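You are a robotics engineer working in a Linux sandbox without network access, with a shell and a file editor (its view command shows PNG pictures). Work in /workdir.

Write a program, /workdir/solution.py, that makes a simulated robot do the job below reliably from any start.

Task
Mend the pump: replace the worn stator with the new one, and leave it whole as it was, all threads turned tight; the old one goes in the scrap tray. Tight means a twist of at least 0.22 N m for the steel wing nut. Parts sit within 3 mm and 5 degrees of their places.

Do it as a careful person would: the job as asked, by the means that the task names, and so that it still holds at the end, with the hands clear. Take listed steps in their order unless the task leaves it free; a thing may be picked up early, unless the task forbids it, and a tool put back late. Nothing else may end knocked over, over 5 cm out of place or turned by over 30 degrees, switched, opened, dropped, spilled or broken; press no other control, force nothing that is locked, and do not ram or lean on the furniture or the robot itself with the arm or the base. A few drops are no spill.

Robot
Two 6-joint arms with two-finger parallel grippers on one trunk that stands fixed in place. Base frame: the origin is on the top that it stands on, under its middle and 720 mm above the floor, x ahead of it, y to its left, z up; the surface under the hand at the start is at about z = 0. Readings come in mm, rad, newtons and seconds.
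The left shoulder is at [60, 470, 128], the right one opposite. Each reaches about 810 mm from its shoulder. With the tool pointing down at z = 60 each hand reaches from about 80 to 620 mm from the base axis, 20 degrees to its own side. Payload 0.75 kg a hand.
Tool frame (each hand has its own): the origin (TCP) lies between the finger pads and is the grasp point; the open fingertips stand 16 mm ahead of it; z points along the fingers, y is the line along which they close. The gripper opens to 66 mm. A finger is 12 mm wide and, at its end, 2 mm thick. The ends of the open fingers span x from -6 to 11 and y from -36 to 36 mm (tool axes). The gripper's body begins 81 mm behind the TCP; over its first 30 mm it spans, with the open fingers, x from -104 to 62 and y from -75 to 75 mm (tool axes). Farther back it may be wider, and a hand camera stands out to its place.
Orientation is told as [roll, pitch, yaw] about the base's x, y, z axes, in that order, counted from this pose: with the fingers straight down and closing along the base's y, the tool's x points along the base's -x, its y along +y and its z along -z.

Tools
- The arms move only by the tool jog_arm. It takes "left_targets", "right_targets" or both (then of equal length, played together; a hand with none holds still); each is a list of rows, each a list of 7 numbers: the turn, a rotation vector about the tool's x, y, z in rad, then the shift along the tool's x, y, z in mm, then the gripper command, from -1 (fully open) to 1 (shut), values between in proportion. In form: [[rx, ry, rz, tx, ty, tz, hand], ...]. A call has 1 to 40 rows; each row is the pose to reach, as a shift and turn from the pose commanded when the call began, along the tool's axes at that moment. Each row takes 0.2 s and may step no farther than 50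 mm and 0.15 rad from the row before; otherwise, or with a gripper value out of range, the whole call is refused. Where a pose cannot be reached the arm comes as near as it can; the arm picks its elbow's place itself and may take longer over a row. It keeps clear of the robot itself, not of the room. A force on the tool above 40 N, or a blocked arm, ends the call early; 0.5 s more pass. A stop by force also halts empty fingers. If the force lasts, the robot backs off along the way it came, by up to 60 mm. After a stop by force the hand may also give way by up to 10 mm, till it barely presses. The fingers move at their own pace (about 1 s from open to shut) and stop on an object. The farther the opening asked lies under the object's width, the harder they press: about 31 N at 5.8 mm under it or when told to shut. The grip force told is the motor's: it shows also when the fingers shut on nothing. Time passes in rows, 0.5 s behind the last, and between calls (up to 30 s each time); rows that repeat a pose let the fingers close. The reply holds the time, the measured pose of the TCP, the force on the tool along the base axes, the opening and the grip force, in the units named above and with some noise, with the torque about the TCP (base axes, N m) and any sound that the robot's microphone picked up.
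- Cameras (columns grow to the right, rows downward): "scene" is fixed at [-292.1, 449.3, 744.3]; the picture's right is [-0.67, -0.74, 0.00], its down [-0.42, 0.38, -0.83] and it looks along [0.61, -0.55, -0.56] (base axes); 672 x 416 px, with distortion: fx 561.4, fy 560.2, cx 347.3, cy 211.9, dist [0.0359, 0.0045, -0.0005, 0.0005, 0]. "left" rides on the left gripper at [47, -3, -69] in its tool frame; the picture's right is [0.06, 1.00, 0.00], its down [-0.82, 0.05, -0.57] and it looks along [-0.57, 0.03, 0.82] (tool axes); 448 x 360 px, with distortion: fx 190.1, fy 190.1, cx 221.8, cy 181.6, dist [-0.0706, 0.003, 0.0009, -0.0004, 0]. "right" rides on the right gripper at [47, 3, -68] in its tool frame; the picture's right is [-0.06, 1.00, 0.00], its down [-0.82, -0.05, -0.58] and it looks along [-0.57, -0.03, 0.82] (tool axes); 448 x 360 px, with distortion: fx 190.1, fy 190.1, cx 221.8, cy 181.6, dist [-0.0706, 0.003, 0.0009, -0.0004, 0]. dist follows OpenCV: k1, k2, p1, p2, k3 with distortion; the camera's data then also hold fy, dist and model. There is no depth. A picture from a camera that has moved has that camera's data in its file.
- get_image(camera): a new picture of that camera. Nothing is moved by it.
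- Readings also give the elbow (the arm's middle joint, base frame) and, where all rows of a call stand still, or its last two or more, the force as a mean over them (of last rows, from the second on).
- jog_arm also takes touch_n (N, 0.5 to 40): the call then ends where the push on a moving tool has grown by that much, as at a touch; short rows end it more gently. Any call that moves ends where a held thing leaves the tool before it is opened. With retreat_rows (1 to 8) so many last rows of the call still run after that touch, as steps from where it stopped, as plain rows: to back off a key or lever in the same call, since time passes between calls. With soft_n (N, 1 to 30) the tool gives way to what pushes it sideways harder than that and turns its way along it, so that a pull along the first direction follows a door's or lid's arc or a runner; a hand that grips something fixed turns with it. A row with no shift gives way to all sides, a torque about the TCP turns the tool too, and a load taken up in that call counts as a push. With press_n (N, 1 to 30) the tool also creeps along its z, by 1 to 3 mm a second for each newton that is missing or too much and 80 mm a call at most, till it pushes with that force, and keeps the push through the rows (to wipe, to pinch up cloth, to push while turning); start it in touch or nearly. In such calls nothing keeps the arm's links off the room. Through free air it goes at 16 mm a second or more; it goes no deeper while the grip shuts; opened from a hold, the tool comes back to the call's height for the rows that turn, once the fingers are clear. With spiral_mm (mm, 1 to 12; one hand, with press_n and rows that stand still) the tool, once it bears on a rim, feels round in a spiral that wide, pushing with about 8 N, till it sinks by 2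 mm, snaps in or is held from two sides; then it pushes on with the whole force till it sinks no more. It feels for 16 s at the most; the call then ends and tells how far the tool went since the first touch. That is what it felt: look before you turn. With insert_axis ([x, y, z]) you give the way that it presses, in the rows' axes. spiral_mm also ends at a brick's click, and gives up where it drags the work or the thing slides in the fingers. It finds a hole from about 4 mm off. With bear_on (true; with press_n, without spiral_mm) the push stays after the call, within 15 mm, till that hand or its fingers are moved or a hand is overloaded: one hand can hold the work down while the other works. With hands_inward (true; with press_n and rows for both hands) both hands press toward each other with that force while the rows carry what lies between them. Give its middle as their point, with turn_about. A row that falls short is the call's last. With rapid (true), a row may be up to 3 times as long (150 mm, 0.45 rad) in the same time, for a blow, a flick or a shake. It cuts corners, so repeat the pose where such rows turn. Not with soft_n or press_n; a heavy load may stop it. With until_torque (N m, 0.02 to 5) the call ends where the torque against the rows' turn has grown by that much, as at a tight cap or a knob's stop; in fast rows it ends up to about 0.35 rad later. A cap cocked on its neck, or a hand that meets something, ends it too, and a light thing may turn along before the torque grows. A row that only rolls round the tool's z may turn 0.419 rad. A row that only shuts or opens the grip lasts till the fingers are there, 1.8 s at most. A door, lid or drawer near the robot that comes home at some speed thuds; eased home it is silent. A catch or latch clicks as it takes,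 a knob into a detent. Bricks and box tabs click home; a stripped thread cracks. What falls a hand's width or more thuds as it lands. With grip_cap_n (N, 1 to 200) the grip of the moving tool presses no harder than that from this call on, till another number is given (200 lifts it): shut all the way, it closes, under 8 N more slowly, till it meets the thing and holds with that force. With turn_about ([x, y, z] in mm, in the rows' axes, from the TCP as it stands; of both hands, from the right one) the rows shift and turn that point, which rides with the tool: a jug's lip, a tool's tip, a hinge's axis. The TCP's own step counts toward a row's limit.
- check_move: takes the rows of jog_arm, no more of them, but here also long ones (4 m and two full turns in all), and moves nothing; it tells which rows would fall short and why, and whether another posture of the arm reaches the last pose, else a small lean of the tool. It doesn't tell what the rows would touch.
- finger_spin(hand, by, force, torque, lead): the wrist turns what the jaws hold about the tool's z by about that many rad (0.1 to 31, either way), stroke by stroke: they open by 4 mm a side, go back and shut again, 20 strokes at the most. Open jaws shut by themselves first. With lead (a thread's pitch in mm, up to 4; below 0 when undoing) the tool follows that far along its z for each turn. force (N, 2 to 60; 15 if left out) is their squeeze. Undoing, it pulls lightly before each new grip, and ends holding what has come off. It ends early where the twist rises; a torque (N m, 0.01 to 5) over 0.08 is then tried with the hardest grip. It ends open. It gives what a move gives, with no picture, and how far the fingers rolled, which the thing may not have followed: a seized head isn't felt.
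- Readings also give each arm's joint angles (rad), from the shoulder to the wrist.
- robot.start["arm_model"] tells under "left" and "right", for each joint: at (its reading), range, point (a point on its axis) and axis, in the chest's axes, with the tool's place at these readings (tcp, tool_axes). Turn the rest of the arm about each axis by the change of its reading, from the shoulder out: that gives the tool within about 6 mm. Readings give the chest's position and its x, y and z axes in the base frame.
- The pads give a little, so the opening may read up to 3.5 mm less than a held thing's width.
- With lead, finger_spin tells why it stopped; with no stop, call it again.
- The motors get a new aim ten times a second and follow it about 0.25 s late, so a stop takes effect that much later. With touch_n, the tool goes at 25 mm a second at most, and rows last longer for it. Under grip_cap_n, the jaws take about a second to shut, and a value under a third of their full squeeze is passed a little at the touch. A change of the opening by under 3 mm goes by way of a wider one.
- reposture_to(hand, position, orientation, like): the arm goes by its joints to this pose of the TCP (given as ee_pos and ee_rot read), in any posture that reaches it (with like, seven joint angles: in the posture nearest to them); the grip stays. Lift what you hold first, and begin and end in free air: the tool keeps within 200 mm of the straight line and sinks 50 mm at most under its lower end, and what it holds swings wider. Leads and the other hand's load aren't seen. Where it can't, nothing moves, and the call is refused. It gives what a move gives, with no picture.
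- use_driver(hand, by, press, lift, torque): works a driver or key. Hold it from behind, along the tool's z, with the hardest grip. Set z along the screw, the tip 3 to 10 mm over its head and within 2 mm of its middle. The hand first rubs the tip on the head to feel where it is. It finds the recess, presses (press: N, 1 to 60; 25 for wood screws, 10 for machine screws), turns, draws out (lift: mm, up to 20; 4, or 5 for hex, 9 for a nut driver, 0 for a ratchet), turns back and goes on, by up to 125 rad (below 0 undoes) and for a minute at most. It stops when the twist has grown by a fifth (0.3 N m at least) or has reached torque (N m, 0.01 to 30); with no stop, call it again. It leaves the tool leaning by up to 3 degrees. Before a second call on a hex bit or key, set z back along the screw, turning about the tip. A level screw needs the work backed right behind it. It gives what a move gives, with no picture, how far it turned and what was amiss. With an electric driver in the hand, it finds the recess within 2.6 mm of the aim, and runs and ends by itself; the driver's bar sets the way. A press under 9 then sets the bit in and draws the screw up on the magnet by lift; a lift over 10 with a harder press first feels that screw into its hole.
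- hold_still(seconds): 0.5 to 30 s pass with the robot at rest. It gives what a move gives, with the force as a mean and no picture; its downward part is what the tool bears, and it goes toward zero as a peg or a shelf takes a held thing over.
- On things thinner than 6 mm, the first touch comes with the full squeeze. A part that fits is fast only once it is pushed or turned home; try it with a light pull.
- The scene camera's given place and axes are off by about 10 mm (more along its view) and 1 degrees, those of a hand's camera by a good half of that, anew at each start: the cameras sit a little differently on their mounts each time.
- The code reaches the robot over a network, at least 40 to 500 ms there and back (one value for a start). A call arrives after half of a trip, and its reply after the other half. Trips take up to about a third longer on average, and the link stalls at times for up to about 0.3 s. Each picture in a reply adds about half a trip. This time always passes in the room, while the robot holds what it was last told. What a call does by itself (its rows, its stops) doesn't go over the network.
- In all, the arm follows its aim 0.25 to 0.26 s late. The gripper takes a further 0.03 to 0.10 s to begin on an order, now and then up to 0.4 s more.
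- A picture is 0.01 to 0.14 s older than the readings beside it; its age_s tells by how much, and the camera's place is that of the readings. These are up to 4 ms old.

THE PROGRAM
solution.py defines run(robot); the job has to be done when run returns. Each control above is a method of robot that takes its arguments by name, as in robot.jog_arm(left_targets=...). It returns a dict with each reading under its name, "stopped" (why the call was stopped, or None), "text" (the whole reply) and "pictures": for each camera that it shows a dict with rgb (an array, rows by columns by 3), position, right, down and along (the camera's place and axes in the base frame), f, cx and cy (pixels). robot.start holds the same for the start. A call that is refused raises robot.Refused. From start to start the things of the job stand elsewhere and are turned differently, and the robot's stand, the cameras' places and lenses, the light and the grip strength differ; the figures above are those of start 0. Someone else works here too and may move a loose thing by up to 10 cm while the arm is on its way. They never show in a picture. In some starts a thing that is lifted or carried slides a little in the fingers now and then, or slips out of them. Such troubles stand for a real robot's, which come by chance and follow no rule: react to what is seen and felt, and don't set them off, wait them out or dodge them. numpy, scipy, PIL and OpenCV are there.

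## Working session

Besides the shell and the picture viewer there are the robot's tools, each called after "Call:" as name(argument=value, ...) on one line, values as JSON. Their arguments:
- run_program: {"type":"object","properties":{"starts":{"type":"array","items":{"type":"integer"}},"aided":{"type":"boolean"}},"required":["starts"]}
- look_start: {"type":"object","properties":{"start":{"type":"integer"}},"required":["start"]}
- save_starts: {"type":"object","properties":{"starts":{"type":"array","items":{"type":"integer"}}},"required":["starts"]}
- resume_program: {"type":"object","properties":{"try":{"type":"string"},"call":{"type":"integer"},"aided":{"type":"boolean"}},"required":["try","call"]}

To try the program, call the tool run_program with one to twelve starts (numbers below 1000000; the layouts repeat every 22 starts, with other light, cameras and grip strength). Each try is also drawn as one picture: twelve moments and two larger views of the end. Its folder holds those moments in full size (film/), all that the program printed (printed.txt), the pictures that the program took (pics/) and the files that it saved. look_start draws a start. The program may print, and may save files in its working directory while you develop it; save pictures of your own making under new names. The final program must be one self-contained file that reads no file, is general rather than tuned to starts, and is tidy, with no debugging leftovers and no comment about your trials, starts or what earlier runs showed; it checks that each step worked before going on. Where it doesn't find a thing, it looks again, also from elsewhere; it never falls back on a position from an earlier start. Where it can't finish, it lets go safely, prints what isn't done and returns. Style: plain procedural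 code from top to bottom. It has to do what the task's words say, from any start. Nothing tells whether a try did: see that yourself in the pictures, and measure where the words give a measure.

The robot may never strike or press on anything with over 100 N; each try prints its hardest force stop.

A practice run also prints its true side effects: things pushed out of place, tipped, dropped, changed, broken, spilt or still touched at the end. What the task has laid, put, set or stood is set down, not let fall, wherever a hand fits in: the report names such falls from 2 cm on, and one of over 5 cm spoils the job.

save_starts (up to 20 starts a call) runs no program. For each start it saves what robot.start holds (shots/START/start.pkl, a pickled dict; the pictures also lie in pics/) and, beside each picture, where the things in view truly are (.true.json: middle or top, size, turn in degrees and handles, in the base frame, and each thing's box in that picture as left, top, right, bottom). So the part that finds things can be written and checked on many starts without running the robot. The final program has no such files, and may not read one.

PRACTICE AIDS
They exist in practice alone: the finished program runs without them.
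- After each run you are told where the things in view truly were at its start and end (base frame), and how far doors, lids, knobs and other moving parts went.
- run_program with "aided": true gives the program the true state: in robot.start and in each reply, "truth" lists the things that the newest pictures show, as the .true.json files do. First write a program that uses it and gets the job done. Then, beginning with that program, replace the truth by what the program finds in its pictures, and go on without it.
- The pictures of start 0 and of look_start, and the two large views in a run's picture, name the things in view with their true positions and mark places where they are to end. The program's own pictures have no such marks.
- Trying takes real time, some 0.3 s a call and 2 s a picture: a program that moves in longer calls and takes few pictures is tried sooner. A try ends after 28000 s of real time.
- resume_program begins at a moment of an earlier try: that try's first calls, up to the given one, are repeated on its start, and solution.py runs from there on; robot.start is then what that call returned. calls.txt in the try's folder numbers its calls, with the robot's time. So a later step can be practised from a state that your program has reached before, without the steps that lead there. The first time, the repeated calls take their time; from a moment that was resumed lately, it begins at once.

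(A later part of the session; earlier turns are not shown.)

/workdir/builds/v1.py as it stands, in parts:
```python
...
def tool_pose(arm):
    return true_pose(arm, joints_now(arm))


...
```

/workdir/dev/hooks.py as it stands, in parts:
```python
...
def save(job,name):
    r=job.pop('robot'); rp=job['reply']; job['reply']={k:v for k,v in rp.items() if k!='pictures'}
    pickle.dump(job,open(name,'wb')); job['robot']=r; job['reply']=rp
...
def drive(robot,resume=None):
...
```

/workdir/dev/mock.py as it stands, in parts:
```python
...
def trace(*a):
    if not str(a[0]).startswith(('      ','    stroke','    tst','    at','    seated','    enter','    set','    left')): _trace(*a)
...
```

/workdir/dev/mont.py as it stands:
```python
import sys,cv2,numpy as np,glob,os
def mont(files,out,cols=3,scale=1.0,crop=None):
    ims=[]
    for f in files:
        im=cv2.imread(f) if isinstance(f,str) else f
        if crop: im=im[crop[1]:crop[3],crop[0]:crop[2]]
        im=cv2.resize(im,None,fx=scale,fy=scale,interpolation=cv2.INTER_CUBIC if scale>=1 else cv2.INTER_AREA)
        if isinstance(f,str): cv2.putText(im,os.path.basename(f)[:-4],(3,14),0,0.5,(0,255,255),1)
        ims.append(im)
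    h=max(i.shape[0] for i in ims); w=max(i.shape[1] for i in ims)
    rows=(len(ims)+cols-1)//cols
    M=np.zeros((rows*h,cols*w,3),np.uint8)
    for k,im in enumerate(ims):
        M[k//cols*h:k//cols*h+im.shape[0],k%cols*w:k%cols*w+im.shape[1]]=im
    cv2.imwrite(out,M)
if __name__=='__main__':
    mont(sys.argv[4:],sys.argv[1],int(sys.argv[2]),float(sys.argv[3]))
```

View /workdir/runs/025_start103/film.png

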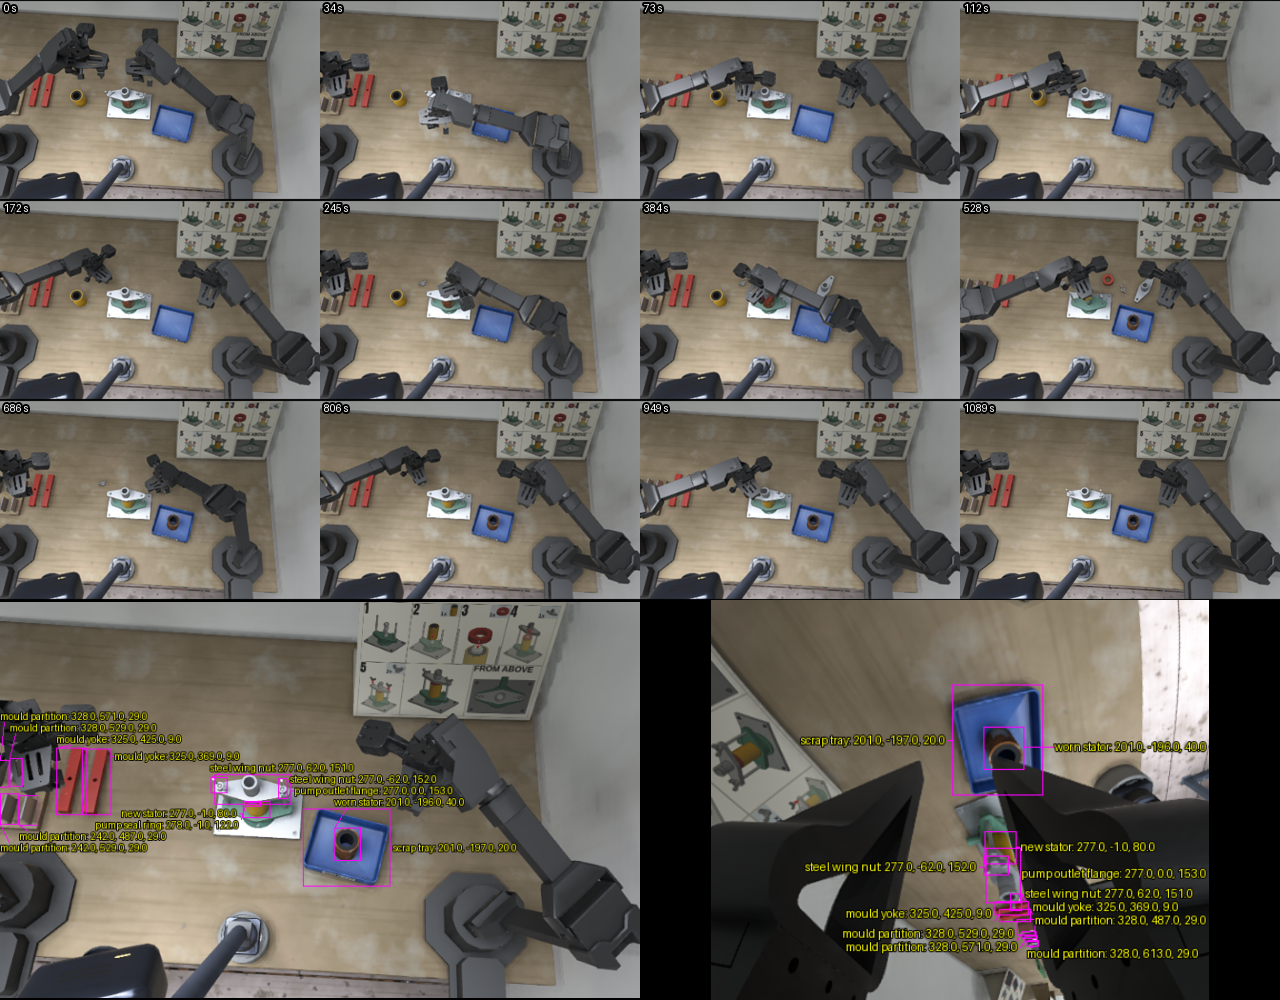

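```bash
cd /workdir; ls runs/025_start103/pics/*.png | xargs -n1 basename | tr '\n' ' '; sed -n 290,400p runs/025_start103/calls.txt | awk '{printf "%s:%s:%s ", $1,$2,substr($4,1,1)}'
```

```text
000_left.png 000_right.png 000_scene.png 002_left.png 004_left.png 007_right.png 009_right.png 013_left.png 014_right.png 015_scene.png 020_right.png 023_right.png 025_right.png 028_right.png 032_left.png 035_left.png 037_left.png 040_left.png 043_left.png 050_left.png 099_left.png 102_left.png 114_left.png 119_right.png 124_right.png 163_right.png 166_right.png 179_right.png 182_right.png 189_right.png 198_right.png 201_right.png 213_right.png 217_right.png 229_right.png 238_right.png 240_right.png 253_right.png 256_right.png 267_right.png 283_right.png 285_right.png 287_right.png 288_right.png 304_right.png 306_right.png 310_left.png 317_left.png 326_left.png 332_left.png 336_left.png 341_left.png 350_left.png 352_left.png 362_left.png 380_left.png 385_right.png 390_right.png 398_right.png 400_right.png 409_right.png 420_right.png 423_right.png 429_right.png 440_right.png 442_right.png 444_right.png 463_right.png 466_right.png 472_right.png 497_right.png 499_right.png 502_right.png 546_right.png 551_left.png 557_left.png 574_left.png 576_left.png 579_left.png 625_left.png 628_left.png 632_left.png 663_left.png 668_right.png 671_right.png 701_right.png 706_left.png 710_left.png 727_left.png 290:497.2:j 291:497.3:g 292:498.5:j 293:500.6:j 294:500.8:g 295:502.2:j 296:503.3:j 297:504.4:j 298:505.5:j 299:505.7:g 300:507.0:j 301:508.1:j 302:509.2:j 303:510.3:j 304:511.4:j 305:513.2:j 306:514.3:j 307:515.4:j 308:515.6:g 309:521.6:j 310:521.8:g 311:523.2:j 312:524.3:j 313:525.4:j 314:526.5:j 315:527.6:j 316:528.7:j 317:529.8:j 318:530.9:j 319:531.1:g 320:532.5:j 321:533.6:j 322:534.8:j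 323:535.9:j 324:537.0:j 325:538.2:j 326:539.3:j 327:540.4:j 328:541.5:j 329:542.6:j 330:543.7:j 331:545.6:j 332:546.8:j 333:547.9:j 334:549.0:j 335:550.1:j 336:551.2:j 337:551.4:g 338:552.9:j 339:556.4:j 340:561.3:j 341:561.4:g 342:562.8:j 343:563.9:j 344:565.0:j 345:566.1:j 346:566.3:g 347:567.7:j 348:568.8:j 349:569.9:j 350:571.7:j 351:572.8:j 352:573.9:j 353:575.0:j 354:575.2:g 355:579.6:j 356:579.8:g 357:581.2:j 358:582.3:j 359:583.4:j 360:584.5:j 361:585.7:j 362:586.8:j 363:587.9:j 364:588.1:g 365:589.6:j 366:590.7:j 367:591.8:j 368:592.9:j 369:594.0:j 370:595.1:j 371:596.2:j 372:597.4:j 373:598.5:j 374:599.6:j 375:599.8:g 376:601.3:j 377:606.3:j 378:606.4:g 379:607.8:j 380:608.9:j 381:610.0:j 382:611.1:j 383:612.2:j 384:612.4:g 385:613.8:j 386:614.9:j 387:616.0:j 388:617.2:j 389:618.3:j 390:619.6:j 391:620.7:j 392:621.8:j 393:622.9:j 394:623.0:g 395:629.7:j 396:629.9:g 397:631.6:j 398:631.8:g 399:633.5:j 400:634.6:j 
```

```bash
cd /workdir; python3 dev/mont.py /tmp/m.png 3 1.0 runs/025_start103/pics/{317,326,332,336,341,350}_left.png; cat > solution.py <<'E'
exec(open('/workdir/dev/x2.py').read())
def run(robot):
    drive(robot)
E
python3 - <<'E'
p='/workdir/dev/x2.py'; s=open(p).read(); print(s)
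p='/workdir/dev/hooks.py'; s=open(p).read()
if 'ALLTRUTH' not in s:
    s+='''
def all_truth(job):  # ALLTRUTH
    return '; '.join(f"{t['name']} {[int(v) for v in t['centre']]} yaw {t['yaw']:.0f} tilt {t['tilt']}" for t in job['reply'].get('truth') or [] if 'centre' in t and 'mould' not in t['name'] and 'leaflet' not in t['name'])
_recover=recover
def recover(arm):
    trace('!! LOST',arm['held']['name'],'time',arm['job']['reply']['time_s'],'tool',tool_pose(arm)[:3,3],all_truth(arm['job']))
    save(arm['job'],f"lost_{int(arm['job']['reply']['time_s'])}.pkl")
    return _recover(arm)
_find_again=find_again
def find_again(arm,picture,part):
    trace('!! MISSING',part['name'],part['pose'][:3,3],all_truth(arm['job']))
    return _find_again(arm,picture,part)
'''
    open(p,'w').write(s)
E
```

```text
import os
os.environ['OMP_NUM_THREADS']='1'; os.environ['OPENBLAS_NUM_THREADS']='1'
exec(open('/workdir/dev/lib.py').read())
exec(open('/workdir/dev/hooks.py').read())
```

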